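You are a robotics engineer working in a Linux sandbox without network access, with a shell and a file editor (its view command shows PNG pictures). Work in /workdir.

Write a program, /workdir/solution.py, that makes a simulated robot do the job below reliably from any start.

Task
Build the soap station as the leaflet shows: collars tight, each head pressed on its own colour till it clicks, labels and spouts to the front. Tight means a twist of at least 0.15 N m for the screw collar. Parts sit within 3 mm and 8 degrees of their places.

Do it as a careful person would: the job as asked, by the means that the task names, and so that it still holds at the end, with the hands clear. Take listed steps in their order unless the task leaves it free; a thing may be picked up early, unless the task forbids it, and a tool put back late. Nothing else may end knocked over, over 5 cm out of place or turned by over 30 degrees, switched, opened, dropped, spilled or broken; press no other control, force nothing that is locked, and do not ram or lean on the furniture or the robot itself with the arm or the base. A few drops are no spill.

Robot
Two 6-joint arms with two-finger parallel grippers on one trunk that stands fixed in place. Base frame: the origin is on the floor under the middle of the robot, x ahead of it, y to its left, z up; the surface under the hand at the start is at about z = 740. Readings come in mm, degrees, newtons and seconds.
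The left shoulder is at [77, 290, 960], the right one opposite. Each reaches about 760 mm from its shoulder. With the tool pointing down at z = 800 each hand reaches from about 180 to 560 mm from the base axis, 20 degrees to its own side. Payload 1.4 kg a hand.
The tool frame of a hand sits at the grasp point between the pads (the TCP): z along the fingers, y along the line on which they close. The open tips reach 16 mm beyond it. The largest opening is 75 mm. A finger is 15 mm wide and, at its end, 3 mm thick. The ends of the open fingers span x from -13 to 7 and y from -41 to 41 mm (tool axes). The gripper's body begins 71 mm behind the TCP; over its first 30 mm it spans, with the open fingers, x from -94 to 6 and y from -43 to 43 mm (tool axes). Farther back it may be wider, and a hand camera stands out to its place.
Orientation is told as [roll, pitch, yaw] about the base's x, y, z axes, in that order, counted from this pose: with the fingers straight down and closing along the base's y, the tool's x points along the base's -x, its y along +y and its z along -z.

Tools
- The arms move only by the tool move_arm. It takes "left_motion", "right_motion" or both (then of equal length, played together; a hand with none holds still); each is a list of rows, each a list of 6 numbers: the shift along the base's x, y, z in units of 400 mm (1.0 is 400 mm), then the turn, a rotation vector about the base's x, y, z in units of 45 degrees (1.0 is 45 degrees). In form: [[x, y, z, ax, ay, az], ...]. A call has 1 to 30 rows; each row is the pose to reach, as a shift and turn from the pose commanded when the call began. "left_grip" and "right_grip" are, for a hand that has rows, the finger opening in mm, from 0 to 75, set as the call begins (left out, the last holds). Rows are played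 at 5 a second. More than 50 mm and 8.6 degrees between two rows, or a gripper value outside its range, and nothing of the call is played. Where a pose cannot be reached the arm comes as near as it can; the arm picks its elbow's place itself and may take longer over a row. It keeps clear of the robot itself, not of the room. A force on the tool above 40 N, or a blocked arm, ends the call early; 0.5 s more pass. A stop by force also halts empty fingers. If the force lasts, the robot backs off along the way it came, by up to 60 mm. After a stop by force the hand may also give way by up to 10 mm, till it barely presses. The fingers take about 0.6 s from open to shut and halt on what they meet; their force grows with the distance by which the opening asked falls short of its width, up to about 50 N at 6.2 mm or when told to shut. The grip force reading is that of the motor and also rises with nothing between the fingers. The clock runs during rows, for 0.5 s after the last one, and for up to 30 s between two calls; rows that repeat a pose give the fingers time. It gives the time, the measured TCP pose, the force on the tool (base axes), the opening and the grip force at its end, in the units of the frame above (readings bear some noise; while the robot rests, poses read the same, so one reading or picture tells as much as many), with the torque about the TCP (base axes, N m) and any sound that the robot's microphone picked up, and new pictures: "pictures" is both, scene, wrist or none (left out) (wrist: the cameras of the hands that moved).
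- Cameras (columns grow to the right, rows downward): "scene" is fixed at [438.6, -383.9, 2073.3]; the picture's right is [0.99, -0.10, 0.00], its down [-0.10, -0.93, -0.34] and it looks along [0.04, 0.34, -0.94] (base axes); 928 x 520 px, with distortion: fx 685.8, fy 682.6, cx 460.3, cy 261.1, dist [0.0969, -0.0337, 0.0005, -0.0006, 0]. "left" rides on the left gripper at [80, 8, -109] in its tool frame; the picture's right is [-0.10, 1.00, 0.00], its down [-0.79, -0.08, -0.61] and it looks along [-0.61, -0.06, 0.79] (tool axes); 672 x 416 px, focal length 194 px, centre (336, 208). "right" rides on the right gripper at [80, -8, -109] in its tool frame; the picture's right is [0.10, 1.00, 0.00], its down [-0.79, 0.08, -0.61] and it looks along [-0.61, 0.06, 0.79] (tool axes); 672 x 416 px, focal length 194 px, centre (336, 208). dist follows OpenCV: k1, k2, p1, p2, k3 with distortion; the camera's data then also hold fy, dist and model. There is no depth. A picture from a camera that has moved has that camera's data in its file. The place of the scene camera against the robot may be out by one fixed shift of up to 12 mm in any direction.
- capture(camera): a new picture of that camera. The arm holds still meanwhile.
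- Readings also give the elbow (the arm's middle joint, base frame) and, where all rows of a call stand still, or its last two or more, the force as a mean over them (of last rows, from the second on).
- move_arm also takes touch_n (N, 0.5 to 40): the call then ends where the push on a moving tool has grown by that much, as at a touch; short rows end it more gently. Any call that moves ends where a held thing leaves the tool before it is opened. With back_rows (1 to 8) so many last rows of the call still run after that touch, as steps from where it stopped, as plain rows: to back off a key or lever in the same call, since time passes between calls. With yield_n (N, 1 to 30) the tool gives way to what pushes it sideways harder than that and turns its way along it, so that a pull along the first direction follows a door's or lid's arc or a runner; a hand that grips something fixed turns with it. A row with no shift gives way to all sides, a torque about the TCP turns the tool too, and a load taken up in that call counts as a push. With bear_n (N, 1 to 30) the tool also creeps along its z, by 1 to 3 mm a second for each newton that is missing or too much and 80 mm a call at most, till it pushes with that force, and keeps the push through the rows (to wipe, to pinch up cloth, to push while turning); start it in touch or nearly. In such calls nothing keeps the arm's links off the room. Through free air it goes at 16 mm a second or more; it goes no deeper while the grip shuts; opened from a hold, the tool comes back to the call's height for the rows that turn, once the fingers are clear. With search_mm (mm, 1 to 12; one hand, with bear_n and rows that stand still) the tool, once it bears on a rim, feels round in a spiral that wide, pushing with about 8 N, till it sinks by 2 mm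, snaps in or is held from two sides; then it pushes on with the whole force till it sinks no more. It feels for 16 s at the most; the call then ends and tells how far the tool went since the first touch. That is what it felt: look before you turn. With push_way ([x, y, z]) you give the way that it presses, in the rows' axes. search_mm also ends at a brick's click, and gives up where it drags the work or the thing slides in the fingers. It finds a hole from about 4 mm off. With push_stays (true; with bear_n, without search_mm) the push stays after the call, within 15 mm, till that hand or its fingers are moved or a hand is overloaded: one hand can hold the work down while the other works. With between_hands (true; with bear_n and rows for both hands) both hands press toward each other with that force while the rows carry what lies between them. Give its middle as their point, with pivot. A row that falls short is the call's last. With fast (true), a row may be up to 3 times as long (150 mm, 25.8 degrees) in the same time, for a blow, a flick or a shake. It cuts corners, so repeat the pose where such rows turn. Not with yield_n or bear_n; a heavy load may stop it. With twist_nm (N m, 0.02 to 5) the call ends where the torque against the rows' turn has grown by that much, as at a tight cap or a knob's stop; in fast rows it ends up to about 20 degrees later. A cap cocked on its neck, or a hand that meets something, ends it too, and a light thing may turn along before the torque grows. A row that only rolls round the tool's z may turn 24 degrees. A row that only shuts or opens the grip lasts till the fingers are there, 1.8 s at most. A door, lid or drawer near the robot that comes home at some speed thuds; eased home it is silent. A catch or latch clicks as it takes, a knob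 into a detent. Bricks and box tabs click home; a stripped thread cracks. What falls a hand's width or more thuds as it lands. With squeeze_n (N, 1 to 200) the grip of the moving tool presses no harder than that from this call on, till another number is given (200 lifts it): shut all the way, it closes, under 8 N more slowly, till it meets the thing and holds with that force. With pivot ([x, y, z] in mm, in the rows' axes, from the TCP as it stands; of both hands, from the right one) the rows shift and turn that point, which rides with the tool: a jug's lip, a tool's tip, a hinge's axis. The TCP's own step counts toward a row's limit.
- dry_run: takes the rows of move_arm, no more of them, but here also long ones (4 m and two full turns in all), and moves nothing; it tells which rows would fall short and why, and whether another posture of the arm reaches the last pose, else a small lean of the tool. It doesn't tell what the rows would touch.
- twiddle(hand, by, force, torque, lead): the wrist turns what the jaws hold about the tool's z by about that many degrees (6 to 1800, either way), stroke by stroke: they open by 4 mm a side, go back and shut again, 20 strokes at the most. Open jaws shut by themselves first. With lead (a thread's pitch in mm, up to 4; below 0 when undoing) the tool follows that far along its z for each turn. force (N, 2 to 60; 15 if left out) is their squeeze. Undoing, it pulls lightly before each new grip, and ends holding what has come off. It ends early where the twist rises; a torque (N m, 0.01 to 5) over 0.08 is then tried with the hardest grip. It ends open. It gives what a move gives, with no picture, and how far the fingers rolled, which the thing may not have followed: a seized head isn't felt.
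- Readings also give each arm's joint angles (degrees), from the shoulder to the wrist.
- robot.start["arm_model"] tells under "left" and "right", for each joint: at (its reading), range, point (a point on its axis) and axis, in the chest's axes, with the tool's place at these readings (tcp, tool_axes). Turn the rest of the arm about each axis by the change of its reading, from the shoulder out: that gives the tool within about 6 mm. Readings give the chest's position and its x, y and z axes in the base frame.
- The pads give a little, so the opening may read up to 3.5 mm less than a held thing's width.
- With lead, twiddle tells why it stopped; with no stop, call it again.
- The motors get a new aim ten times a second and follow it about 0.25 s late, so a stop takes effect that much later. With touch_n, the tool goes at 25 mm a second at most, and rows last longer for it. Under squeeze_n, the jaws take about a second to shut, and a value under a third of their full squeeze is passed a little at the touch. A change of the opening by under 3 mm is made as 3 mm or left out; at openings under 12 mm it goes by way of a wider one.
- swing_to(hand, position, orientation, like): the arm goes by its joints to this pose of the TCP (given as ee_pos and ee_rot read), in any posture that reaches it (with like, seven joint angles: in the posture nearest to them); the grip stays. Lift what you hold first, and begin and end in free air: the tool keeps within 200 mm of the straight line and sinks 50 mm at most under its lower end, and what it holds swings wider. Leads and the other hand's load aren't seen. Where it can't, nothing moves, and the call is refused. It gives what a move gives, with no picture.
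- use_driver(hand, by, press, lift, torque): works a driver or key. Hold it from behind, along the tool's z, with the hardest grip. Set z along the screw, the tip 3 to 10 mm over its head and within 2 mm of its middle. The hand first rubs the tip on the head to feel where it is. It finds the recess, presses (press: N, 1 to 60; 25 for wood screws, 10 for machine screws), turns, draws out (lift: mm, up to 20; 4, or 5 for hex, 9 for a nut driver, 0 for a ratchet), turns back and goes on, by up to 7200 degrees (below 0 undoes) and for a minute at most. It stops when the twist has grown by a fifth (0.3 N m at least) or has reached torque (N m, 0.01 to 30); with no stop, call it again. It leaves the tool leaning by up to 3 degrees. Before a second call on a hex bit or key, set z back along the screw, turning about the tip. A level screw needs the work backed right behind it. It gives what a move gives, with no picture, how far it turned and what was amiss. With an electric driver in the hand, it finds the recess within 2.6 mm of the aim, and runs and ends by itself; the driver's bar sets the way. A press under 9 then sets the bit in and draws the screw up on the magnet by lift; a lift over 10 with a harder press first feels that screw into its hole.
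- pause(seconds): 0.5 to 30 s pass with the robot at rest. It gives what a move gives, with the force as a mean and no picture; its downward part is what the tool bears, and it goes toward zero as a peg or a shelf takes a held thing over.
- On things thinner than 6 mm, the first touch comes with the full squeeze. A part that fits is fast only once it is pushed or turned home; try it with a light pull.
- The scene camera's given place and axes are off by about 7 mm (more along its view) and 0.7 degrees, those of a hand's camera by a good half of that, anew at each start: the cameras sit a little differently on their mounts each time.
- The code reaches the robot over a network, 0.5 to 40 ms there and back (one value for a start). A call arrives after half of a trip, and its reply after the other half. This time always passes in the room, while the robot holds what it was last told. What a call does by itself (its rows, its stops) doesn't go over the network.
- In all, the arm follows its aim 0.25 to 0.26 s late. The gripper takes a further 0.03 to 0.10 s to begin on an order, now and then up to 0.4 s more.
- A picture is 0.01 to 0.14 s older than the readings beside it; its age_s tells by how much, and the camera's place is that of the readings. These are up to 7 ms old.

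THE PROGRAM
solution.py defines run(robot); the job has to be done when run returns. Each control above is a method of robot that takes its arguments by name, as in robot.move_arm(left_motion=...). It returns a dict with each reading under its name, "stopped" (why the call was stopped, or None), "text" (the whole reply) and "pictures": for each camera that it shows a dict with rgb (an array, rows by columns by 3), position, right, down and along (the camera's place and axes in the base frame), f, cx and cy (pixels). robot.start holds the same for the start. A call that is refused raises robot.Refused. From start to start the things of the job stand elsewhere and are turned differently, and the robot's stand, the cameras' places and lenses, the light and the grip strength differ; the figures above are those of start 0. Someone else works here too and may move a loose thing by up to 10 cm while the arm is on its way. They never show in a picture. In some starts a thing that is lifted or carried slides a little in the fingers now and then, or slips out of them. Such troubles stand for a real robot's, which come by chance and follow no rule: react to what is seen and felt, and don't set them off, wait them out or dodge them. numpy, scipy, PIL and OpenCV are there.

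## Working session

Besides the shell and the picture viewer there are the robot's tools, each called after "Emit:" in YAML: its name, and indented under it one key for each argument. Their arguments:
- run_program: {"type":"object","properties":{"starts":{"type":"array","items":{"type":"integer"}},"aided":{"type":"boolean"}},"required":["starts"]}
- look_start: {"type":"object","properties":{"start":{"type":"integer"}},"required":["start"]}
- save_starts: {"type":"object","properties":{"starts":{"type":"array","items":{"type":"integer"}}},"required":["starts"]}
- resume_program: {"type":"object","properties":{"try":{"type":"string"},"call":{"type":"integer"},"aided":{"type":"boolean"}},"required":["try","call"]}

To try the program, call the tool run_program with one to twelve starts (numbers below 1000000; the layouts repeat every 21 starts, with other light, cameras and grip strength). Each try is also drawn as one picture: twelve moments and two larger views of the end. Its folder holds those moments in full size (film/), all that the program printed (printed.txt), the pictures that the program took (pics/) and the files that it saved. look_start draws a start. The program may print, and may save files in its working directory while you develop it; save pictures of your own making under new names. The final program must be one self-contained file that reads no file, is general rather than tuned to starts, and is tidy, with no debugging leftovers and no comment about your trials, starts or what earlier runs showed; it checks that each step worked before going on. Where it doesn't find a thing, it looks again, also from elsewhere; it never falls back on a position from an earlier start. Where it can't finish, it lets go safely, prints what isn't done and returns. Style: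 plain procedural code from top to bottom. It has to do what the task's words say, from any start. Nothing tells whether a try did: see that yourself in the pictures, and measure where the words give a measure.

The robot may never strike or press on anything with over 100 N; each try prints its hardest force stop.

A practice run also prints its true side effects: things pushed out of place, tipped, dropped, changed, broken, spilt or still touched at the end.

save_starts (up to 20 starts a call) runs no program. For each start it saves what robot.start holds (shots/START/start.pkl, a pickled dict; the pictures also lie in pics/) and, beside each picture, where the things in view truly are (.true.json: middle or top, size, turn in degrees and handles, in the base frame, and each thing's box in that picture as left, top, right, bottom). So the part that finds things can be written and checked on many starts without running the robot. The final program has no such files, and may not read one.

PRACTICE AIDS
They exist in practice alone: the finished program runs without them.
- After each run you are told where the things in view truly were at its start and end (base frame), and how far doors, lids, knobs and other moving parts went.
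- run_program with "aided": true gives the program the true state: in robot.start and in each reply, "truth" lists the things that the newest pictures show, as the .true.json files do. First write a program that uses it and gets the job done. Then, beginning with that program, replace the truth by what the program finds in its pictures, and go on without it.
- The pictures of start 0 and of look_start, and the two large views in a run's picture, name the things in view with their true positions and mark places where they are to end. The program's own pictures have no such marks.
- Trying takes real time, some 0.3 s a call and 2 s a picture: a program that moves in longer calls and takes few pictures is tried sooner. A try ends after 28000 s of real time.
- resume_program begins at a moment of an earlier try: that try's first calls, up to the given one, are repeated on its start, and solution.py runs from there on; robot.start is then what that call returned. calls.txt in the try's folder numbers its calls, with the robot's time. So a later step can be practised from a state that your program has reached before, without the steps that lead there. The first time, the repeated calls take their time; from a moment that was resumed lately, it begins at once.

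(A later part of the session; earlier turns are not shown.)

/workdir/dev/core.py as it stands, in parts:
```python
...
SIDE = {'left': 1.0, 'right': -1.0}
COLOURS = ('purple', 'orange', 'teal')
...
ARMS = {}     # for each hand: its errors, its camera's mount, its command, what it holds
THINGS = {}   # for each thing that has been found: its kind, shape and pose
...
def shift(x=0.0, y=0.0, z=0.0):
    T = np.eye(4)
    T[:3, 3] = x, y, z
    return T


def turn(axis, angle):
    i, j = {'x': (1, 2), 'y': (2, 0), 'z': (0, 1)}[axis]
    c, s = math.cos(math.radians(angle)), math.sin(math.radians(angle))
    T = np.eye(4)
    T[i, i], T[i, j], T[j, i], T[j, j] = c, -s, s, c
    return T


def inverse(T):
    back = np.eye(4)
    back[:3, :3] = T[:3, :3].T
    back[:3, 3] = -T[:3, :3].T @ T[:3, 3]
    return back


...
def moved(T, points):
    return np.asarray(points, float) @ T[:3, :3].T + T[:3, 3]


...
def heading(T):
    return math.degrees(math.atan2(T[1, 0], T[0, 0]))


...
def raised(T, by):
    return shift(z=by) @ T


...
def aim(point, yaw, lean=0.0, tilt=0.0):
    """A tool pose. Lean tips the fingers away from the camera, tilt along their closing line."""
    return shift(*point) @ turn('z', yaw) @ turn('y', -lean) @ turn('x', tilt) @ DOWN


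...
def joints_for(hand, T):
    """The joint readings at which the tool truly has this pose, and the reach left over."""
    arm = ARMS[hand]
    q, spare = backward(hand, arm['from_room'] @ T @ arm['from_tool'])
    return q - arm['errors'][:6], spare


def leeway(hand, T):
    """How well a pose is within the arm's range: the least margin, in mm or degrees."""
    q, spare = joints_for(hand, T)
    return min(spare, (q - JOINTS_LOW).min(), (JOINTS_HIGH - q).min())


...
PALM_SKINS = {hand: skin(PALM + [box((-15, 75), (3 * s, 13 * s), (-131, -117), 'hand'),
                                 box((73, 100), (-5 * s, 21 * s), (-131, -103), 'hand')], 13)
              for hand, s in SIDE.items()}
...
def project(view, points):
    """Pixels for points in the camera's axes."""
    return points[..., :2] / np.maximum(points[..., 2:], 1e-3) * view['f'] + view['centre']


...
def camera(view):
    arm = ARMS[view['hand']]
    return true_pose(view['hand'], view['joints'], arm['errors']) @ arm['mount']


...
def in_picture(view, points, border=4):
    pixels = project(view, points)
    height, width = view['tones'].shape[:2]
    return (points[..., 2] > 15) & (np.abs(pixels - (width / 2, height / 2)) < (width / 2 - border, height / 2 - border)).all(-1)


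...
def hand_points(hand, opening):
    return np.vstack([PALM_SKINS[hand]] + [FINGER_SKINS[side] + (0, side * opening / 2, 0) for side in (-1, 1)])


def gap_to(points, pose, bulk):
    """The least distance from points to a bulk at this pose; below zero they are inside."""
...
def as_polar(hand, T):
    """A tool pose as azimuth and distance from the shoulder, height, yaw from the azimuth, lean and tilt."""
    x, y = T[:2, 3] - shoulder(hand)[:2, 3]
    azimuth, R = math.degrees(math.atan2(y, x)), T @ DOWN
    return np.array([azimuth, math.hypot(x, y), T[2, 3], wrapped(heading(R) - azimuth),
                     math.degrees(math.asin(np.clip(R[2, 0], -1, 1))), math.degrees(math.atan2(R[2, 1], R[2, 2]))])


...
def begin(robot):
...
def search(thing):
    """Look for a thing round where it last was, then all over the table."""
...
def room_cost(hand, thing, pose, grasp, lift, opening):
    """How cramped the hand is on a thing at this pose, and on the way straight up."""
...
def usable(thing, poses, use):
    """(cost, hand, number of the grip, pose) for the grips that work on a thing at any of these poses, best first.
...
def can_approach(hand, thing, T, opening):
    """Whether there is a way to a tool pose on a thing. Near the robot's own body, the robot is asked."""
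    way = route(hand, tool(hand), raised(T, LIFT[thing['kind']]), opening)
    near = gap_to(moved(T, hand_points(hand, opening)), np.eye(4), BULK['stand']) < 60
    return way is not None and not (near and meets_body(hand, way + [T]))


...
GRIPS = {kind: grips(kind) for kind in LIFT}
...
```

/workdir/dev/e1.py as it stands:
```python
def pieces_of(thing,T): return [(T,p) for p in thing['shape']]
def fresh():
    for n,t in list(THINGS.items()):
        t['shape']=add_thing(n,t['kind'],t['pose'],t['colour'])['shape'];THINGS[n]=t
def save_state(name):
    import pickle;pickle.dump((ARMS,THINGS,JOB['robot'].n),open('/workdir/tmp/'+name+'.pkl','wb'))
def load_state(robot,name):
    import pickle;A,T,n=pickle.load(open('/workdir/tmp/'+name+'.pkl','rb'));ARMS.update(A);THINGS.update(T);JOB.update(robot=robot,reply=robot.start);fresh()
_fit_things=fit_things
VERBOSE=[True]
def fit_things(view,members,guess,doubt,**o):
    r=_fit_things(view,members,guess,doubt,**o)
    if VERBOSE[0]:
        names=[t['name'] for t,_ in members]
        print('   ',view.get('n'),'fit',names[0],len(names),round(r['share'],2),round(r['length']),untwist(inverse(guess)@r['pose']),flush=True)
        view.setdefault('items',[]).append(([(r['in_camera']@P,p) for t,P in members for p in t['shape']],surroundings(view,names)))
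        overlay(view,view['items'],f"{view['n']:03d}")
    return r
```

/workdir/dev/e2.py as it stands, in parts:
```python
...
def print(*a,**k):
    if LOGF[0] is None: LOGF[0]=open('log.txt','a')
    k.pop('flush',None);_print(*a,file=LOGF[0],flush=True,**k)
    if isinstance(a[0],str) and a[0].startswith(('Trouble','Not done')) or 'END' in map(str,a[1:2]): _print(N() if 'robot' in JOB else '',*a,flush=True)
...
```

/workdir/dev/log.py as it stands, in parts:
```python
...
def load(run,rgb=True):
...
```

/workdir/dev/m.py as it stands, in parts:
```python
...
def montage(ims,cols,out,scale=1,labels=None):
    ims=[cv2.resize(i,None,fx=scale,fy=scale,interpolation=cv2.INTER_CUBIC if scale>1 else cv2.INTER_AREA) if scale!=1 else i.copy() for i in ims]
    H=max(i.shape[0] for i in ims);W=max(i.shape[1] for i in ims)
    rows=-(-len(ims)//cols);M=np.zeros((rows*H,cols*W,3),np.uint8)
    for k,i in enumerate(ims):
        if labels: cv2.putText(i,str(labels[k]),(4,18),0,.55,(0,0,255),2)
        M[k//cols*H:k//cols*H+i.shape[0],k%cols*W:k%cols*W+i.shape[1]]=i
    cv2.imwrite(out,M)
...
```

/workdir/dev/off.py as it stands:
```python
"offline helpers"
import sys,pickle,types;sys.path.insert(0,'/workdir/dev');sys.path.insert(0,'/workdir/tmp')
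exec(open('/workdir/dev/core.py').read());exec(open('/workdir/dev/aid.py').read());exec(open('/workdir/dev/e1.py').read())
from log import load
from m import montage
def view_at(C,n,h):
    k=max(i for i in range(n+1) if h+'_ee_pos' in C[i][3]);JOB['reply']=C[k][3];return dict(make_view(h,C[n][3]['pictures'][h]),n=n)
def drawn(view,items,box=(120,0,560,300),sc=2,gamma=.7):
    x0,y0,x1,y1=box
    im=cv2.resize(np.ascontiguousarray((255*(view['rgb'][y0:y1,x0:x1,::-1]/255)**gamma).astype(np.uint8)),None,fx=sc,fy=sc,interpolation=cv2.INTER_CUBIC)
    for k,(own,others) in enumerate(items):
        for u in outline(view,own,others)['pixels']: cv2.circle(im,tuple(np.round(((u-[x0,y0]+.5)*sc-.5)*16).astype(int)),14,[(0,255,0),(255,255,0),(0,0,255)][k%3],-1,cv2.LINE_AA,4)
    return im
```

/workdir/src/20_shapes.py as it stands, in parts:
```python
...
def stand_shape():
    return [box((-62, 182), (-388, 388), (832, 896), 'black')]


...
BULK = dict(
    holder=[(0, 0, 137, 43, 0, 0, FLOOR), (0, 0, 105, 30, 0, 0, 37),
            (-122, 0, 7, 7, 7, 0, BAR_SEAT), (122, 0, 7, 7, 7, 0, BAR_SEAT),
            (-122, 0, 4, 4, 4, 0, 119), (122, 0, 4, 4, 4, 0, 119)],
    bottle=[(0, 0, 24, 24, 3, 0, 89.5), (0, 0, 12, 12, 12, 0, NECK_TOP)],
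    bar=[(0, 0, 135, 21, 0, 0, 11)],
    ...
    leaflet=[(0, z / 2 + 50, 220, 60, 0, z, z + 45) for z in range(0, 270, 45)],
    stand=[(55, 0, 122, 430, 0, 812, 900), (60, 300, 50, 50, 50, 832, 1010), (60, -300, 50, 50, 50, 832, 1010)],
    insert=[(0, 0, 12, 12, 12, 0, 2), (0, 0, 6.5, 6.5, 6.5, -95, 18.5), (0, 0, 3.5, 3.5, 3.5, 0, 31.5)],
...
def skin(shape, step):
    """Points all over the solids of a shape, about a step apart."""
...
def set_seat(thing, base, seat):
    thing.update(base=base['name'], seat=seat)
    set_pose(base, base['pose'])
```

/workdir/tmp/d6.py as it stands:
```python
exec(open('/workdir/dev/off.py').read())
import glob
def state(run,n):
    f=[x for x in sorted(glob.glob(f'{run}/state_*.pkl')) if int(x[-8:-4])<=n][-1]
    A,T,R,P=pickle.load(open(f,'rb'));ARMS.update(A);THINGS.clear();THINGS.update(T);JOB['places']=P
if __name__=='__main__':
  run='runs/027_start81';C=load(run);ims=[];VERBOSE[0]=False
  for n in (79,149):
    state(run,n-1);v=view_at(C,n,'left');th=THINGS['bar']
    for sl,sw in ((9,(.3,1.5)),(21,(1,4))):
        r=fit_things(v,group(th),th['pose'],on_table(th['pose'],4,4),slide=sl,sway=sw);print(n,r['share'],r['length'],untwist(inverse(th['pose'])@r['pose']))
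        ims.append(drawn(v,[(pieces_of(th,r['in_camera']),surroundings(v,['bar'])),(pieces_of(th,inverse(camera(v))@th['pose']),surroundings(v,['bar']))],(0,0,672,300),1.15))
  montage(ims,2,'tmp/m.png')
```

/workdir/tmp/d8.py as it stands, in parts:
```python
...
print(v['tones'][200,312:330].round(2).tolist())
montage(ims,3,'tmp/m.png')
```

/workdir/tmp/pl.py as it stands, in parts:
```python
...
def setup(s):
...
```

```bash
cd /workdir && cat > tmp/body.py <<'E'
exec(open('/workdir/dev/off.py').read());import re
st=pickle.load(open('/workdir/shots/0/start.pkl','rb'));begin(types.SimpleNamespace(start=st))
D=pickle.load(open('tmp/body.pkl','rb'));B=[];F=[]
for P,t in D:
    m=re.search(r"\(row (\d+): ([^;]*); short by ([\d.]+) mm and ([\d.]+)",t)
    if not m: F+=P[1:];continue
    k=int(m[1])-1
    if 'body' not in m[2] or k<2: print(k,m[2]);continue
    d=P[k][:3,3]-P[k-1][:3,3];B.append(shift(*-d/np.linalg.norm(d)*float(m[3]))@P[k]);F+=P[1:k]
print(len(B),len(F))
nP=len(PALM_SKINS['left']);pts=hand_points('left',43)
part=np.array(['cam' if p[0]>10 and i<nP else 'palm' if i<nP else 'fing' for i,p in enumerate(pts)])
def gaps(T,box):
    x,y,z0,z1=box;p=moved(T,pts);return [gap_to(p[part==k],np.eye(4),[(x-200,0,200,y,0,z0,z1)]) for k in('fing','palm','cam')]
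from scipy.optimize import least_squares
r=least_squares(lambda x:[min(np.array(gaps(T,x[:4]))-x[4:]) for T in B]+[(x[0]-180)/3],[180,385,835,895,10,10,10],loss='soft_l1',f_scale=2)
print(r.x,np.percentile(r.fun,[0,2,10,50,90,98,100]))
G=np.array([np.array(gaps(T,r.x[:4]))-r.x[4:] for T in B])
for k in range(3): s=G.argmin(1)==k;print(k,s.sum(),np.percentile(G[s,k],[0,10,50,90,100]) if s.any() else '')
for T,g in zip(B,G):
    if abs(g.min())>5: print(as_polar('left',T),T[:3,3],g,joints_for('left',T)[0])
print('free',np.percentile([min(np.array(gaps(T,r.x[:4]))-r.x[4:]) for T in F[::3]],[0,1,5]))
E
OMP_NUM_THREADS=1 python tmp/body.py | sort | uniq -c | sort -rn | head -70
```

```text
     37 0 joint 4 at its end (1 is at the shoulder)
      2 1 the arm would meet the robot's body
      1 free [-4.8 -3.6  0.3]
      1 [211.  480.6 769.1 909.6 -46.  -48.9 -49.1] [-13.   -4.7  -2.5  -0.2   9.4  44.9  55.3]
      1 [ 59.1 196.6 843.3  11.4  18.9   0. ] [161.  468.7 843.3] [11.4 42.4 47.8] [-58.3 -16.9 151.   27.3  93.9  11.6]
      1 [ 56.3 187.7 762.  -81.  -38.6   0. ] [164.1 456.2 762. ] [ 6.2 14.9 27.5] [-23.2  39.7 131.7  36.8 117.6 -40.9]
      1 [ 48.5 115.1 899.1  99.3 -16.6   0. ] [136.3 386.2 899.1] [ 17.2  74.7 158.2] [-89.9 -25.5 147.6  66.9  76.   56.8]
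      1 [ 43.  210.  867.6   3.3  21.7   0. ] [213.5 443.2 867.6] [19.6 65.2 65.8] [-42.7 -19.7 147.2  30.8  91.3   3.4]
      1 [ 41.9  97.8 899.1 -11.  -21.8   0. ] [132.8 365.3 899.1] [ 17.   64.8 158. ] [-36.2  -3.6 135.1  70.2  92.   -5. ]
      1 [ 36.8 195.9 860.2   1.1  13.    0. ] [216.9 417.4 860.2] [23.5 61.9 77.6] [-36.8 -13.3 143.6  36.7  90.2   1.1]
      1 [ 35.6 210.2 762.   22.3   6.6   0. ] [230.8 422.4 762. ] [19.  20.2 -7.7] [-37.9  14.3 145.8  13.7  92.3  19.9]
      1 [ 35.6 188.9 762.  -56.6  27.7   0. ] [213.6 410.  762. ] [ -4.7 -13.    6.4] [-46.4   3.3 161.8   3.5  64.6 -64.7]
      1 [ 35.6 184.5 762.  -67.   18.3   0. ] [210.  407.3 762. ] [-3.8 -5.4 11.8] [-38.6   4.7 157.9  11.   72.8 -69.1]
      1 [ 31.9 153.6 762.  -22.6  -0.7   0. ] [190.5 381.1 762. ] [11.5 14.1  5.4] [-26.7  10.9 152.4  17.3  90.2 -17.4]
      1 [ 31.8 125.3 892.5  30.7   0.4   0. ] [166.5 365.9 892.5] [ 11.8  97.7 134.3] [-39.4 -22.  142.3  59.3  90.2  23. ]
      1 [ 31.1 114.2 893.8 101.8 -30.6   0. ] [157.8 359.  893.8] [ 11.9  41.9 146.4] [-84.5 -12.4 148.4  65.5  67.6  44.1]
      1 [ 27.8 196.7 861.6  18.1  34.1   0. ] [234.  391.6 861.6] [25.3 51.  30.4] [-20.7 -34.8 159.4  23.9 103.7  21.2]
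      1 [ 26.8 205.7 892.8  20.7  35.8   0. ] [243.6 392.7 892.8] [45.3 80.9 57.4] [-18.4 -36.1 153.   30.9 106.5  24.2]
      1 [ 25.5 217.9 884.2  10.5  34.9   0. ] [256.7 393.8 884.2] [49.6 73.  51. ] [-21.7 -32.5 153.7  24.8  98.1  11.8]
      1 [ 25.4 123.8 897.3 -36.3  31.8   0. ] [171.8 353.1 897.3] [15.2 88.4 71.5] [-45.1 -52.  153.7  59.1  64.1 -51.6]
      1 [ 23.1 165.1 856.  -16.    8.    0. ] [211.9 364.8 856. ] [30.3 59.5 83.6] [-21.4 -15.4 146.1  41.5  88.  -14.1]
      1 [ 21.  195.4 850.8  -2.4  13.5   0. ] [242.5 369.9 850.8] [43.1 52.4 67.1] [-20.9 -12.7 145.6  33.6  89.4  -2.3]
      1 [ 20.7 149.5 873.5  23.8  -0.1   0. ] [199.9 352.8 873.5] [ 12.7  78.7 116.1] [-26.1 -12.9 140.9  52.1  90.   18.4]
      1 [ 20.6 202.  762.   44.5  39.5   0. ] [249.1 371.1 762. ] [21.4 16.5  9.4] [ -2.1   4.9 167.9 -13.3 124.5  56.5]
      1 [ 20.5 211.9 881.6  13.7  25.5   0. ] [258.5 374.1 881.6] [55.3 77.  71.1] [-18.1 -24.1 147.1  32.4  96.8  14.5]
      1 [ 20.  142.  848.8   9.6 -11.4   0. ] [193.4 348.5 848.8] [  7.3  47.3 103.7] [-23.3   1.6 138.1  51.6  88.8   6.1]
      1 [ 17.3 170.3 842.5  23.9  31.1   0. ] [222.6 350.8 842.5] [13.2 34.2 18.7] [ -8.6 -36.8 163.3  26.6 106.2  28.8]
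      1 [ 16.9 195.  763.7 102.4 -38.8   0. ] [246.5 356.7 763.7] [13.   6.3 43.5] [-56.2  34.4 143.4  22.2  56.   57. ]
      1 [ 16.3 149.8 872.3  30.7   8.    0. ] [203.8 342.1 872.3] [15.8 75.8 99.9] [-19.9 -21.7 146.1  48.5  93.6  26.9]
      1 [ 16.1 185.5 791.6  44.6  22.    0. ] [238.3 351.4 791.6] [17.2 21.2 -6.1] [-11.   -7.9 159.7  13.5 106.6  47.6]
      1 [ 10.3 196.  762.   52.9  39.2   0. ] [252.8 335.2 762. ] [24.4 19.   9.5] [  9.9   5.9 164.7  -3.9 127.2  68.6]
      1 [ 10.  166.9 852.1  -9.2   2.    0. ] [224.4 329.  852.1] [49.3 57.4 91. ] [ -8.3  -7.7 141.9  43.8  89.7  -7.5]
      1 [  3.2 178.  867.2 -11.4  10.4   0. ] [237.8 309.9 867.2] [53.  69.9 90. ] [ -2.4 -15.9 143.6  42.1  88.1 -10.4]
      1 208 2731
      1 2 30 [-7.7 -3.   0.   4.5  9.5]
      1 1 14 [-13.   -5.    0.    3.8   6.3]
      1 0 164 [-4.6 -2.2 -0.3 11.9 55.3]
```

```bash
cd /workdir && cat > tmp/body2.py <<'E'
exec(open('/workdir/tmp/body.py').read().split('from scipy')[0].replace('print(k,m[2]);',''))
im=np.full((640,1500,3),255,np.uint8)
def dot(u,v,c,r=3): cv2.circle(im,(int(u),int(v)),r,c,-1)
# occupancy: all hand points of free poses -> carve
Pf=np.vstack([moved(T,pts) for T in F[::2]+B])
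for i,(lo,hi) in enumerate([(800,830),(835,865),(865,895)]):
    s=Pf[(Pf[:,2]>lo)&(Pf[:,2]<hi)&(Pf[:,0]<300)&(Pf[:,0]>60)&(Pf[:,1]>250)&(Pf[:,1]<560)]
    im[np.clip(((560-s[:,1])*2).astype(int),0,639),np.clip(((s[:,0]-60)*2).astype(int)+i*500,0,1499)]=0
    for x in range(100,300,20): cv2.line(im,((x-60)*2+i*500,0),((x-60)*2+i*500,639),(0,0,255) if x==180 else (255,180,180),1)
    for y in range(260,560,20): cv2.line(im,(i*500,(560-y)*2),(i*500+480,(560-y)*2),(0,0,255) if y==400 else (255,180,180),1)
cv2.imwrite('tmp/m.png',im)
for z in range(790,915,8):
    s=Pf[(abs(Pf[:,2]-z)<4)];a=s[(s[:,1]<385)&(s[:,1]>300)];b=s[(s[:,0]<165)&(s[:,0]>100)]
    print(z,np.percentile(a[:,0],0.1).round(),np.percentile(b[:,1],0.1).round())
E
OMP_NUM_THREADS=1 python tmp/body2.py
```

```text
208 2731
790 166.0 370.0
798 167.0 362.0
806 166.0 358.0
814 165.0 361.0
822 165.0 352.0
830 165.0 338.0
838 165.0 364.0
846 165.0 261.0
854 161.0 271.0
862 115.0 222.0
870 106.0 267.0
878 110.0 249.0
886 104.0 248.0
894 106.0 253.0
902 98.0 231.0
910 102.0 240.0
```

View /workdir/tmp/m.png

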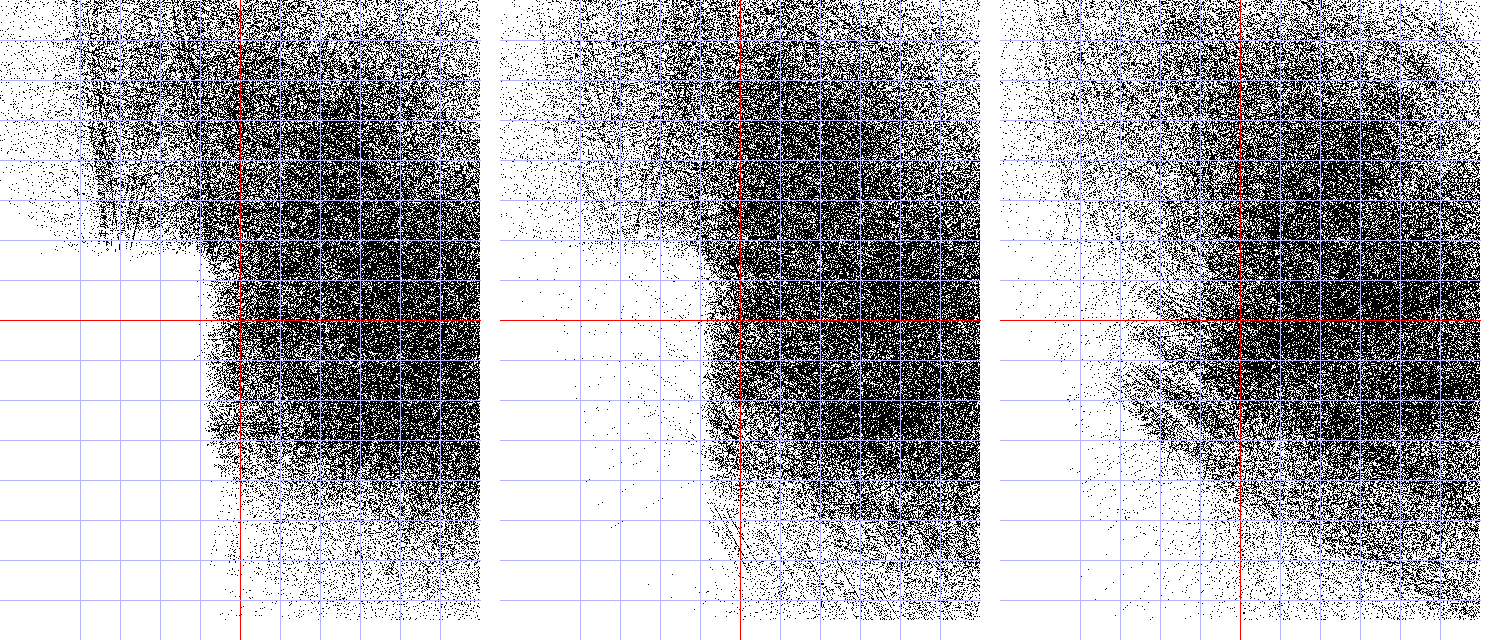

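```bash
cd /workdir && cat > tmp/body3.py <<'E'
exec(open('/workdir/tmp/body.py').read().split('from scipy')[0].replace('print(k,m[2]);',''))
Pf=np.vstack([moved(T,pts) for T in F+B])
s=Pf[(Pf[:,0]<158)&(Pf[:,1]<428)]
print(np.histogram(s[:,2],np.arange(740,900,8)))
box=(165,435,770,862)
G=np.array([gaps(T,box) for T in B]);Q=np.array([joints_for('left',T)[0] for T in B])
o=G.min(1)>6
print(np.percentile(G.min(1)[~o],[0,10,50,90]))
for T,g,q in sorted(zip(B,G,Q),key=lambda i:i[2][1]):
    if g.min()>6: print(T[:3,3],g,q)
QF=np.array([joints_for('left',T)[0] for T in F]);print('free min q1',np.sort(QF[:,1])[:20])
E
OMP_NUM_THREADS=1 python tmp/body3.py
```

```text
208 2731
(array([  12,   48,   31,   11,    8,    4,    1,    0,    0,    0,    2,    2,    3,    7,  220,  935, 1751, 2693, 4727]), array([740, 748, 756, 764, 772, 780, 788, 796, 804, 812, 820, 828, 836, 844, 852, 860, 868, 876, 884, 892]))
[-14.3  -4.9  -1.4   1.1]
[171.8 353.1 897.3] [17.5 87.1 70. ] [-45.1 -52.  153.7  59.1  64.1 -51.6]
[222.6 350.8 842.5] [16.4 32.9 17.2] [ -8.6 -36.8 163.3  26.6 106.2  28.8]
[243.6 392.7 892.8] [60.9 81.1 55.9] [-18.4 -36.1 153.   30.9 106.5  24.2]
[234.  391.6 861.6] [34.2 50.2 28.9] [-20.7 -34.8 159.4  23.9 103.7  21.2]
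[256.7 393.8 884.2] [67.2 77.5 49.5] [-21.7 -32.5 153.7  24.8  98.1  11.8]
[136.3 386.2 899.1] [ 18.8  73.4 156.7] [-89.9 -25.5 147.6  66.9  76.   56.8]
[258.5 374.1 881.6] [71.9 85.1 69.6] [-18.1 -24.1 147.1  32.4  96.8  14.5]
[166.5 365.9 892.5] [ 13.4  96.4 132.8] [-39.4 -22.  142.3  59.3  90.2  23. ]
[203.8 342.1 872.3] [17.2 74.5 98.4] [-19.9 -21.7 146.1  48.5  93.6  26.9]
[213.5 443.2 867.6] [31.3 65.  64.3] [-42.7 -19.7 147.2  30.8  91.3   3.4]
[161.  468.7 843.3] [16.6 41.2 46.3] [-58.3 -16.9 151.   27.3  93.9  11.6]
[237.8 309.9 867.2] [61.3 83.1 88.5] [ -2.4 -15.9 143.6  42.1  88.1 -10.4]
[211.9 364.8 856. ] [34.7 63.1 82.1] [-21.4 -15.4 146.1  41.5  88.  -14.1]
[216.9 417.4 860.2] [28.1 61.1 76.1] [-36.8 -13.3 143.6  36.7  90.2   1.1]
[199.9 352.8 873.5] [ 12.7  77.5 114.6] [-26.1 -12.9 140.9  52.1  90.   18.4]
[242.5 369.9 850.8] [55.1 65.7 65.7] [-20.9 -12.7 145.6  33.6  89.4  -2.3]
[157.8 359.  893.8] [ 13.6  40.7 144.9] [-84.5 -12.4 148.4  65.5  67.6  44.1]
[224.4 329.  852.1] [51.1 73.8 89.5] [ -8.3  -7.7 141.9  43.8  89.7  -7.5]
[132.8 365.3 899.1] [ 18.7  77.  156.5] [-36.2  -3.6 135.1  70.2  92.   -5. ]
[193.4 348.5 848.8] [  7.3  54.2 102.2] [-23.3   1.6 138.1  51.6  88.8   6.1]
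free min q1 [-51.8 -49.6 -47.2 -44.6 -42.  -39.3 -38.2 -36.8 -36.6 -36.5 -35.4 -35.1 -34.1 -34.  -33.9 -33.7 -33.2 -33.2 -32.8 -32.1]
```

```bash
cd /workdir && cat > tmp/body4.py <<'E'
exec(open('/workdir/tmp/d6.py').read().split('if __name__')[0])
run='runs/027_start63';C=load(run);state(run,602)
for a in ARMS.values(): a.update(held=None,grasp=None)
ims=[]
for n in (606,629,816):
    v=view_at(C,n,'left');im=np.ascontiguousarray((255*(v['rgb'][:,:,::-1]/255)**.5).astype(np.uint8))
    for b,col in ((((-62,182),(-388,388),(832,896)),(0,0,255)),(((-62,160),(-430,430),(795,855)),(0,255,0)),(((-62,150),(-420,420),(805,845)),(255,255,0))):
        p=box(*b,'black')['points'];q=moved(inverse(camera(v)),p);q=q[in_picture(v,q)]
        for u in project(v,q): cv2.circle(im,tuple(u.round().astype(int)),1,col,-1)
    ims.append(im)
k=0
for c in C[:60]:
  if c[1]=='capture' and len(ims)<6:
    v=view_at(C,c[0],c[2]['camera']);im=np.ascontiguousarray((255*(v['rgb'][:,:,::-1]/255)**.5).astype(np.uint8));t=0
    for b,col in ((((-62,182),(-388,388),(832,896)),(0,0,255)),(((-62,160),(-430,430),(795,855)),(0,255,0)),(((-62,150),(-420,420),(805,845)),(255,255,0))):
        p=box(*b,'black')['points'];q=moved(inverse(camera(v)),p);q=q[in_picture(v,q)];t+=len(q)
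        for u in project(v,q): cv2.circle(im,tuple(u.round().astype(int)),1,col,-1)
    if t>600: ims.append(im)
montage(ims,2,'tmp/m.png')
E
OMP_NUM_THREADS=1 python tmp/body4.py
```

```text
(no output)
```

View /workdir/tmp/m.png

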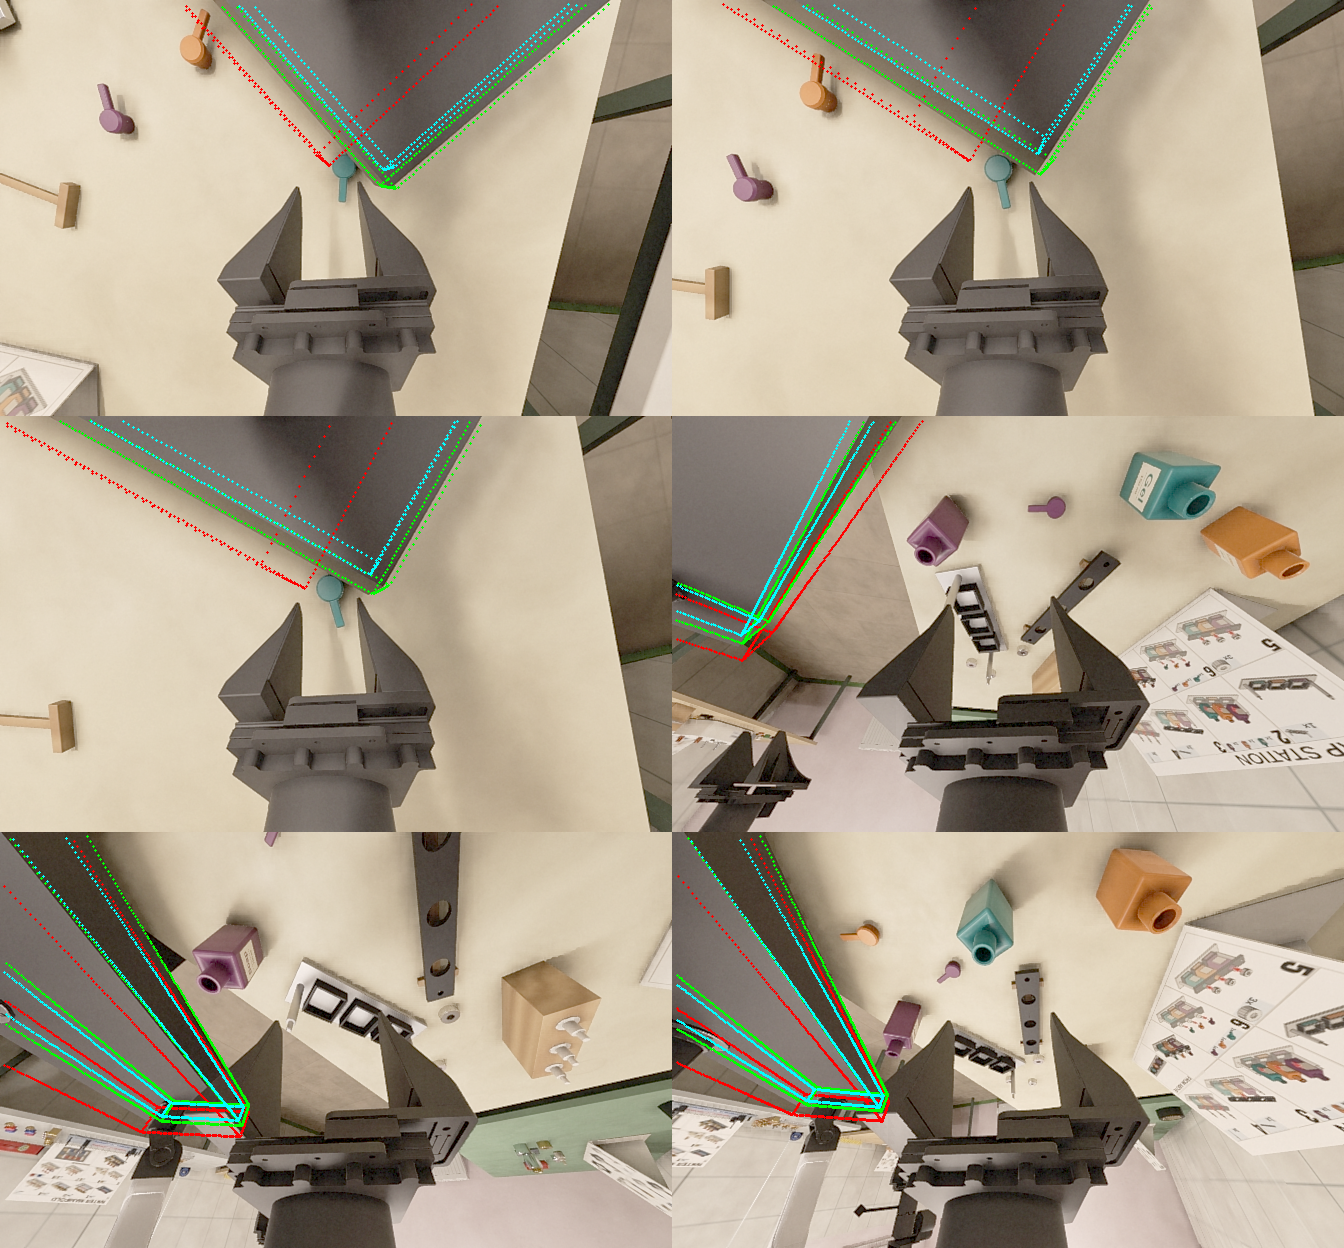

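```bash
cd /workdir && python - <<'E'
s=open('src/20_shapes.py').read()
s=s.replace("box((-62, 182), (-388, 388), (832, 896), 'black')","box((-62, 163), (-433, 433), (790, 858), 'black')")
s=s.replace("stand=[(55, 0, 122, 430, 0, 812, 900), (60, 300, 50, 50, 50, 832, 1010), (60, -300, 50, 50, 50, 832, 1010)]","stand=[(50, 0, 112, 432, 0, 790, 858), (60, 300, 50, 50, 50, 850, 1010), (60, -300, 50, 50, 50, 850, 1010)]")
open('src/20_shapes.py','w').write(s)
E
python build.py dev/aid.py dev/e1.py dev/e2.py
cat > tmp/p0.py <<'E'
exec(open('/workdir/tmp/pl.py').read().split("if __name__")[0])
setup(0);H=THINGS['holder']
th=THINGS['teal head']
for c,hand,n,p in usable(th,[th['pose']],'take')[:8]:
    g=GRIPS['head'][n];T=th['pose']@g['pose'];t0=time.time();print(round(c),as_polar(hand,T)[3:],can_approach(hand,th,T,g['opening']),round(time.time()-t0,1))
setup(7);H=THINGS['holder']
for i,c in enumerate(COLOURS): set_seat(THINGS[c+' bottle'],H,shift((i-1)*75,0,12))
th=THINGS['bar']
for hand in ['left']:
  L=sorted([(min(leeway(hand,th['pose']@g['pose']),leeway(hand,raised(th['pose']@g['pose'],45))),i) for i,g in enumerate(GRIPS['bar'])],reverse=True)[:5]
  for lw,i in L:
    g=GRIPS['bar'][i];T=th['pose']@g['pose'];p=moved(T,hand_points(hand,g['opening']));turned=moved(T@inverse(g['held']),skin(th['shape'],9))
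    print(hand,round(lw,1),as_polar(hand,T),g['opening'],'self',gap_to(p,th['pose'],BULK['bar']),'low',p[:,2].min(),{n:round(gap_to(p,t['pose'],BULK[t['kind']])) for n,t in THINGS.items() if gap_to(p,t['pose'],BULK[t['kind']])<20},{n:round(gap_to(turned,t['pose'],BULK[t['kind']])) for n,t in THINGS.items() if gap_to(turned,t['pose'],BULK[t['kind']])<20})
E
OMP_NUM_THREADS=1 python tmp/p0.py
```

```text
left 16.4 [-18.8 640.3 763.7 -38.2  50.    0. ] 73.6 self 4.219339514345477 low 747.0 {'bar': 4, 'rest': 18} {'bar': -5, 'rest': 0, 'leaflet': -22}
left 15.6 [-18.8 640.3 771.7 -38.2  50.    0. ] 73.6 self 7.732787664943536 low 755.0 {'bar': 8} {'bar': -5, 'rest': 0, 'leaflet': -22}
left 10.3 [-20.4 649.2 763.7 -36.6  50.    0. ] 73.6 self 4.219339514345477 low 747.0 {'bar': 4} {'bar': -5, 'rest': 0, 'leaflet': -22}
left 9.5 [-20.4 649.2 771.7 -36.6  50.    0. ] 73.6 self 7.732787664943536 low 755.0 {'bar': 8} {'bar': -5, 'rest': 0, 'leaflet': -22}
left 1.8 [-22.3 661.1 763.7 -34.7  50.    0. ] 73.6 self 4.219339514345477 low 747.0 {'bar': 4} {'bar': -5, 'rest': 0, 'leaflet': -14}
```

```bash
cd /workdir && grep -H "take .* bar w" runs/02*/log.txt runs/02*/printed.txt 2>/dev/null | cut -c1-170; grep -n "kind == 'bar'" -A4 tmp/src_v2/60_plan.py | head -20; grep -n "def grip_at" -A10 tmp/src_v2/60_plan.py
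```

```text
runs/027_start63/log.txt:133 take left bar w42.0 [-23.8 494.9 765.5 -39.6  30.    0. ] in thing [-180.   30.    0.]
runs/027_start68/log.txt:130 take left bar w54.5 [-20.3 611.6 764.3 -43.9  45.    0. ] in thing [-155.4   45.     0. ]
runs/027_start68/log.txt:166 take left bar w42.0 [-22.1 619.4 766.2 -67.5  45.3  14.3] in thing [179.6  45.   14. ]
runs/027_start68/log.txt:172 take left bar w42.0 [-20.4 612.4 764.3 -46.   45.    0. ] in thing [-180.   45.    0.]
runs/027_start73/log.txt:175 take left bar w54.5 [-25.4 606.7 764.3 -43.   45.    0. ] in thing [-155.4   45.     0. ]
runs/027_start77/log.txt:164 take left bar w54.5 [-13.8 575.9 764.3 -61.7  45.    0. ] in thing [-155.4   45.     0. ]
runs/027_start77/log.txt:236 take left bar w42.0 [-14.1 579.  768.2 -86.5  15.3  14.2] in thing [179.6  15.   14. ]
runs/027_start77/log.txt:242 take left bar w42.0 [-14.  567.2 765.  -60.8  38.    0. ] in thing [-180.   38.    0.]
runs/027_start81/log.txt:147 take left bar w42.0 [-11.1 547.7 761.5 -36.2  30.    0. ] in thing [-180.   30.    0.]
runs/027_start81/log.txt:153 take left bar w42.0 [-14.7 573.9 765.5 -32.3  30.    0. ] in thing [-180.   30.    0.]
runs/023_start16/printed.txt:138 take right bar w42.0 [ 13.6 504.8 764.   89.8   0.    0. ] in thing [0. 0. 0.]
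runs/023_start16/printed.txt:181 take right bar w42.0 [ 13.6 504.2 764.6 -90.   -0.1  -0.2] in thing [-180.    0.    0.]
runs/023_start4/printed.txt:135 take left bar w42.0 [-22.5 524.4 765.5 -58.1  30.    0. ] in thing [-180.   30.    0.]
runs/023_start9/printed.txt:147 take right bar w42.0 [ 15.6 515.3 765.4  63.6  15.    0. ] in thing [ 0. 15.  0.]
26:    if kind == 'bar':
27-        return [grip_at((x, 0, 0), yaw + skew, lean, tilt, 42 + abs(skew) / 2, abs(x) / 4 + abs(skew) / 2 + 10 * (floor > 0), floor)
28-                for x in (0, -25, 25) for yaw in (0, 180) for skew in (0, -13, 13, -25, 25)
29-                for lean in (0, 15, -15, 30, -30, 38, 45)
30-                for tilt, floor in ((0, -5), (0, 3), (-7, -9), (7, -9), (-14, -9), (14, -9))]
10:def grip_at(point, yaw, lean, tilt, width, cost, floor=None):
11-    """A way to take a thing. With a floor, the fingertips come down to just above that height."""
12-    opening = min(75.0, width + (10 if tilt else 16))
13-    T = aim(point, yaw, lean, tilt) @ shift(z=-8)
14-    if floor is not None:
15-        tips = moved(T, list(itertools.product((-7, 7.5), (-opening / 2 - 2.5, opening / 2 + 2.5), (17,))))
16-        T = raised(T, floor - tips[:, 2].min())
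17-    return dict(pose=T, width=width, opening=opening, cost=cost + 0.1 * abs(lean) + 0.5 * abs(tilt))
18-
19-
20-def grips(kind):
```

```bash
cd /workdir && sed -n '/^166 take left bar/,/^172 take/p' runs/027_start68/log.txt | cut -c1-170; sed -n '/^130 take left bar/,/^166 take/p' runs/027_start68/log.txt | cut -c1-170 | head -50; sed -n '/^236 take left bar/,/^242 take/p' runs/027_start77/log.txt | cut -c1-170
```

```text
166 take left bar w42.0 [-22.1 619.4 766.2 -67.5  45.3  14.3] in thing [179.6  45.   14. ]
    168 TRUE locking bar on holder [ 22.4 127. ] foot 12.0 yaw 13 tilt 0
168 take_stock 
Trouble: the bar is no longer where it was
168 state 289 s cpu 49
168 search bar
172 take left bar w42.0 [-20.4 612.4 764.3 -46.   45.    0. ] in thing [-180.   45.    0.]
130 take left bar w54.5 [-20.3 611.6 764.3 -43.9  45.    0. ] in thing [-155.4   45.     0. ]
    133 TRUE locking bar on holder [ 21.2 126.2] foot 12.0 yaw -10 tilt 0
133 take_stock 
    133 fit bar 1 0.7 175 [-0.1  0.3 -0.2  3.8  0.3  0.8]
    139 TRUE locking bar on holder [ 21.2 126.2] foot 12.0 yaw -10 tilt 0
    139 fit bar 1 0.71 96 [-0.1 -0.   0.   0.1  0.   0.5]
    142 TRUE locking bar on holder [ 19.7 123.4] foot 49.0 yaw 15 tilt 0
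    142 fit bar 1 0.1 122 [-1.9 -0.6 -2.2  0.2 -0.3 -8.4]
142 line_up [-25.7 493.2 854.8 -29.3  45.4  -0. ]
    145 TRUE locking bar on holder [-1.5 37.8] foot 141.0 yaw 26 tilt 1
    145 fit bar 1 0.17 82 [ 4.7 -0.8  2.  -0.1  0.5 -2.1]
    145 fit holder 4 0.09 244 [ 0.1  0.1 -0.  -0.4 -0.1 -0.3]
    145 fit holder 4 0.09 226 [ 0.3  1.   0.8 -0.6 -0.9  0.7]
Trouble: the holder is no longer where it was
145 state 246 s cpu 41
145 set_down 
    147 TRUE locking bar on holder [ 18.9 124.6] foot 40.0 yaw 15 tilt 7
    147 fit bar 1 0.39 88 [-2.4 -0.3  1.5  0.1 -0.2 -0.5]
147 lower 
      148 z 51.7 lag [-0.9  2.   0. ] yaw -44 F [-12.5, 2.6, -0.6] Mz 0.04 op 41.5   
      149 z 46.7 lag [-2.2  2.5 -2. ] yaw -43 F [3.4, -1.3, -1.2] Mz 0.03 op 41.5   
      150 z 46.1 lag [0.4 0.7 0.5] yaw -44 F [-5.2, 2.1, -0.3] Mz 0.04 op 41.5   
      151 z 42.7 lag [-1.2  1.   0. ] yaw -44 F [0.2, -0.4, 0.0] Mz 0.03 op 41.5   
      152 z 39.5 lag [ 0.4 -1.3 -0.1] yaw -44 F [-9.4, 1.7, -0.6] Mz -0.02 op 41.5   
      153 z 38.9 lag [ 0.8 -1.3  2.3] yaw -44 F [3.0, 0.7, 0.5] Mz 0.01 op 41.5   
      154 z 36.2 lag [ 2.1 -3.3  3.6] yaw -44 F [-8.6, 1.7, -0.1] Mz 0.01 op 41.5   
      155 z 35.3 lag [ 2.3 -3.3  6.7] yaw -44 F [-2.0, 0.7, 2.7] Mz 0.02 op 41.5   
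      156 z 36.8 lag [ 2.5 -2.9  2.6] yaw -45 F [0.3, 0.1, -0.2] Mz 0.0 op 41.5   
156 let_go 
158 search holder
166 make_sure_of_front holder
166 take left bar w42.0 [-22.1 619.4 766.2 -67.5  45.3  14.3] in thing [179.6  45.   14. ]
236 take left bar w42.0 [-14.1 579.  768.2 -86.5  15.3  14.2] in thing [179.6  15.   14. ]
    238 TRUE locking bar on holder [  41. -193.] foot 12.0 yaw -165 tilt 0
238 take_stock 
Trouble: the bar is no longer where it was
238 state 390 s cpu 63
238 search bar
242 take left bar w42.0 [-14.  567.2 765.  -60.8  38.    0. ] in thing [-180.   38.    0.]
```

```bash
cd /workdir && cat > tmp/p7.py <<'E'
exec(open('/workdir/tmp/pl.py').read().split("if __name__")[0])
def ga(x,yaw,lean,tilt,skew,floor,op):
    T=aim((x,0,0),yaw,lean,tilt)@shift(z=-8)
    T=raised(T,floor-moved(T,list(itertools.product((-7,7.5),(-op/2-2.5,op/2+2.5),(17,))))[:,2].min())
    return shift(x)@turn('z',skew)@shift(-x)@T
for s in (7,14,5,10):
  setup(s);H=THINGS['holder']
  for i,c in enumerate(COLOURS): set_seat(THINGS[c+' bottle'],H,shift((i-1)*75,0,12))
  th=THINGS['bar'];print('layout',s,th['pose'][:3,3],heading(th['pose']))
  for tilt in (0,10,15,20,25,30):
   o=''
   for skew in (0,10,18):
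    for x in (0,25):
      best=max((min(leeway(h,T),leeway(h,raised(T,45))),lean) for h in SIDE for yaw in (0,180) for lean in (0,15,30,40,50,60) for a in (1,-1) for b in (1,-1) for c in (1,-1) for T in [th['pose']@ga(a*x,yaw,lean,b*tilt,c*skew,-8,58)] if room_cost(h,th,th['pose'],inverse(th['pose'])@T,45,60+skew*.6)<99 or lean==0)
      o+=f' s{skew}x{x}:{best[0]:4.0f}/{best[1]}'
   print(tilt,o)
E
OMP_NUM_THREADS=1 python tmp/p7.py
```

```text
layout 7 [675.  44. 752.] -83.0
0  s0x0: -58/50 s0x25: -52/50 s10x0: -31/50 s10x25: -24/50 s18x0: -13/50 s18x25:  -5/50
10  s0x0: -17/50 s0x25: -10/50 s10x0:   3/50 s10x25:  12/50 s18x0:  16/50 s18x25:  25/50
15  s0x0:   1/50 s0x25:   9/50 s10x0:  18/50 s10x25:  27/50 s18x0:  28/50 s18x25:  38/50
20  s0x0:  18/50 s0x25:  27/50 s10x0:  32/50 s10x25:  41/50 s18x0: -20/50 s18x25: -14/50
25  s0x0:  33/50 s0x25:  43/50 s10x0:  18/50 s10x25:  26/50 s18x0: -24/0 s18x25: -13/0
30  s0x0:  -4/0 s0x25:   3/0 s10x0:  34/50 s10x25:  43/50 s18x0:  -4/0 s18x25:   7/0
layout 14 [627. 158. 752.] -100.0
0  s0x0: -53/0 s0x25: -53/30 s10x0: -30/50 s10x25: -29/40 s18x0:  -3/50 s18x25:   3/50
10  s0x0: -10/30 s0x25:  -7/40 s10x0:  20/50 s10x25:  25/50 s18x0:  43/50 s18x25:  45/50
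15  s0x0:  13/40 s0x25:  16/40 s10x0:  42/50 s10x25:  43/50 s18x0:  51/40 s18x25:  52/40
20  s0x0:  36/50 s0x25:  39/40 s10x0:  53/40 s10x25:  55/40 s18x0:  18/0 s18x25:  20/0
25  s0x0:  44/40 s0x25:  47/40 s10x0:  53/30 s10x25:  55/30 s18x0:  33/0 s18x25:  34/0
30  s0x0:  40/15 s0x25:  43/15 s10x0:  47/0 s10x25:  46/0 s18x0:  46/0 s18x25:  49/0
layout 5 [627.  79. 752.] -90.0
0  s0x0: -28/50 s0x25: -27/50 s10x0:   3/50 s10x25:   4/50 s18x0:  24/50 s18x25:  27/50
10  s0x0:  18/50 s0x25:  20/50 s10x0:  43/50 s10x25:  47/50 s18x0:  55/50 s18x25:  53/50
15  s0x0:  40/50 s0x25:  42/50 s10x0:  53/50 s10x25:  54/50 s18x0:  58/50 s18x25:  58/50
20  s0x0:  50/50 s0x25:  50/40 s10x0:  58/50 s10x25:  57/40 s18x0:  11/50 s18x25:  14/0
25  s0x0:  57/40 s0x25:  60/40 s10x0:  51/30 s10x25:  55/30 s18x0:  28/0 s18x25:  32/0
30  s0x0:  41/15 s0x25:  51/15 s10x0:  49/50 s10x25:  47/50 s18x0:  35/0 s18x25:  33/0
layout 10 [619.  35. 752.] -93.0
0  s0x0: -32/50 s0x25: -24/50 s10x0:  -4/50 s10x25:   2/50 s18x0:  17/50 s18x25:  20/50
10  s0x0:  11/50 s0x25:  16/50 s10x0:  36/50 s10x25:  40/50 s18x0:  51/50 s18x25:  54/50
15  s0x0:  32/50 s0x25:  36/50 s10x0:  52/50 s10x25:  53/50 s18x0:  56/50 s18x25:  58/50
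20  s0x0:  51/50 s0x25:  49/50 s10x0:  57/50 s10x25:  57/50 s18x0:   5/50 s18x25:  14/50
25  s0x0:  55/50 s0x25:  56/40 s10x0:  47/50 s10x25:  50/30 s18x0:  19/0 s18x25:  26/0
30  s0x0:  31/15 s0x25:  41/15 s10x0:  52/50 s10x25:  48/50 s18x0:  31/0 s18x25:  34/0
```

```bash
cd /workdir && sed -i "s|T=aim((x,0,0),yaw,lean,tilt)@shift(z=-8)|T=turn('x',tilt)@aim((x,0,0),yaw,lean)@shift(z=-8)|; s|for lean in (0,15,30,40,50,60)|for lean in (0,15,30,40,50,58)|" tmp/p7.py && OMP_NUM_THREADS=1 python tmp/p7.py
```

```text
layout 7 [675.  44. 752.] -83.0
0  s0x0: -58/50 s0x25: -52/50 s10x0: -31/50 s10x25: -24/50 s18x0: -13/50 s18x25:  -5/50
10  s0x0: -25/50 s0x25: -18/50 s10x0:  -2/50 s10x25:   5/50 s18x0:  11/50 s18x25:  20/50
15  s0x0:  -9/50 s0x25:  -2/50 s10x0:  11/50 s10x25:  20/50 s18x0: -61/0 s18x25: -48/0
20  s0x0:   7/50 s0x25:  14/50 s10x0:  25/50 s10x25:  34/50 s18x0: -44/0 s18x25: -33/0
25  s0x0:  22/50 s0x25:  30/50 s10x0: -21/0 s10x25: -10/0 s18x0: -24/0 s18x25: -13/0
30  s0x0:  36/50 s0x25:  45/50 s10x0:  -2/0 s10x25:  10/0 s18x0:  -4/0 s18x25:   7/0
layout 14 [627. 158. 752.] -100.0
0  s0x0: -53/0 s0x25: -53/30 s10x0: -30/50 s10x25: -29/40 s18x0:  -3/50 s18x25:   3/50
10  s0x0: -11/0 s0x25: -10/30 s10x0:   8/50 s10x25:  11/40 s18x0:  33/50 s18x25:  38/50
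15  s0x0:  10/15 s0x25:  11/15 s10x0:  27/40 s10x25:  31/40 s18x0:  17/0 s18x25:  15/0
20  s0x0:  32/15 s0x25:  30/0 s10x0:  39/30 s10x25:  42/30 s18x0:  18/0 s18x25:  20/0
25  s0x0:  37/0 s0x25:  39/0 s10x0:  39/0 s10x25:  41/0 s18x0:  33/0 s18x25:  34/0
30  s0x0:  36/0 s0x25:  39/0 s10x0:  47/0 s10x25:  46/0 s18x0:  46/0 s18x25:  49/0
layout 5 [627.  79. 752.] -90.0
0  s0x0: -28/50 s0x25: -27/50 s10x0:   3/50 s10x25:   4/50 s18x0:  24/50 s18x25:  27/50
10  s0x0:   8/50 s0x25:  10/50 s10x0:  35/50 s10x25:  38/50 s18x0:  52/50 s18x25:  50/50
15  s0x0:  26/50 s0x25:  28/50 s10x0:  49/50 s10x25:  47/50 s18x0: -10/0 s18x25:  -7/0
20  s0x0:  43/50 s0x25:  42/40 s10x0:  52/40 s10x25:  54/40 s18x0:   7/0 s18x25:  14/0
25  s0x0:  47/30 s0x25:  44/30 s10x0:  21/0 s10x25:  24/0 s18x0:  28/0 s18x25:  32/0
30  s0x0:  46/30 s0x25:  47/15 s10x0:  32/0 s10x25:  41/0 s18x0:  35/0 s18x25:  33/0
layout 10 [619.  35. 752.] -93.0
0  s0x0: -32/50 s0x25: -24/50 s10x0:  -4/50 s10x25:   2/50 s18x0:  17/50 s18x25:  20/50
10  s0x0:   1/50 s0x25:   9/50 s10x0:  28/50 s10x25:  32/50 s18x0:  46/50 s18x25:  50/50
15  s0x0:  19/50 s0x25:  24/50 s10x0:  44/50 s10x25:  48/50 s18x0: -12/0 s18x25:  -9/0
20  s0x0:  36/50 s0x25:  39/50 s10x0:  51/50 s10x25:  54/50 s18x0:  -2/0 s18x25:   5/0
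25  s0x0:  46/40 s0x25:  53/50 s10x0:  19/0 s10x25:  22/0 s18x0:  19/0 s18x25:  26/0
30  s0x0:  53/50 s0x25:  55/50 s10x0:  21/0 s10x25:  32/0 s18x0:  31/0 s18x25:  34/0
```

```bash
cd /workdir && cat > tmp/p0.py <<'E'
exec(open('/workdir/tmp/pl.py').read().split("if __name__")[0])
setup(0);H=THINGS['holder']
th=THINGS['teal head'];hand='left'
R=[]
for g in GRIPS['head']:
    T=th['pose']@g['pose'];lw=min(leeway(hand,T),leeway(hand,raised(T,35)))
    if lw>1.5:
        pts=moved(T,hand_points(hand,g['opening']))
        R.append(([round(gap_to(pts+(0,0,u),np.eye(4),BULK['stand'])) for u in (0,10,20,35,70)],as_polar(hand,T)[3:5].round().tolist(),round(lw),round(pts[:len(PALM_SKINS[hand]),2].min()-740)))
for r in sorted(R,reverse=True)[:14]: print(r)
E
OMP_NUM_THREADS=1 python tmp/p0.py
```

```text
([22, 15, 9, 1, -2], [-40.0, -40.0], 31, 12)
([18, 13, 8, 1, -1], [-41.0, -30.0], 39, 33)
([16, 10, 5, -3, -8], [-26.0, -40.0], 28, 12)
([13, 10, 7, 1, 0], [-41.0, -20.0], 36, 53)
([12, 7, 3, -3, -7], [-26.0, -30.0], 36, 33)
([11, 4, 0, -6, -12], [-11.0, -40.0], 26, 12)
([8, 7, 5, 2, 1], [-41.0, -10.0], 28, 71)
([7, 3, 1, -3, -6], [-26.0, -20.0], 39, 53)
([5, 1, -2, -6, -12], [-11.0, -30.0], 35, 33)
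([4, 0, -5, -8, -15], [3.0, -40.0], 26, 12)
([2, 2, 2, 2, 2], [-42.0, 0.0], 20, 88)
([1, 0, -2, -3, -5], [-27.0, -10.0], 30, 71)
([1, -2, -4, -6, -11], [-12.0, -20.0], 40, 53)
([1, -2, -7, -9, -15], [3.0, -30.0], 34, 33)
```

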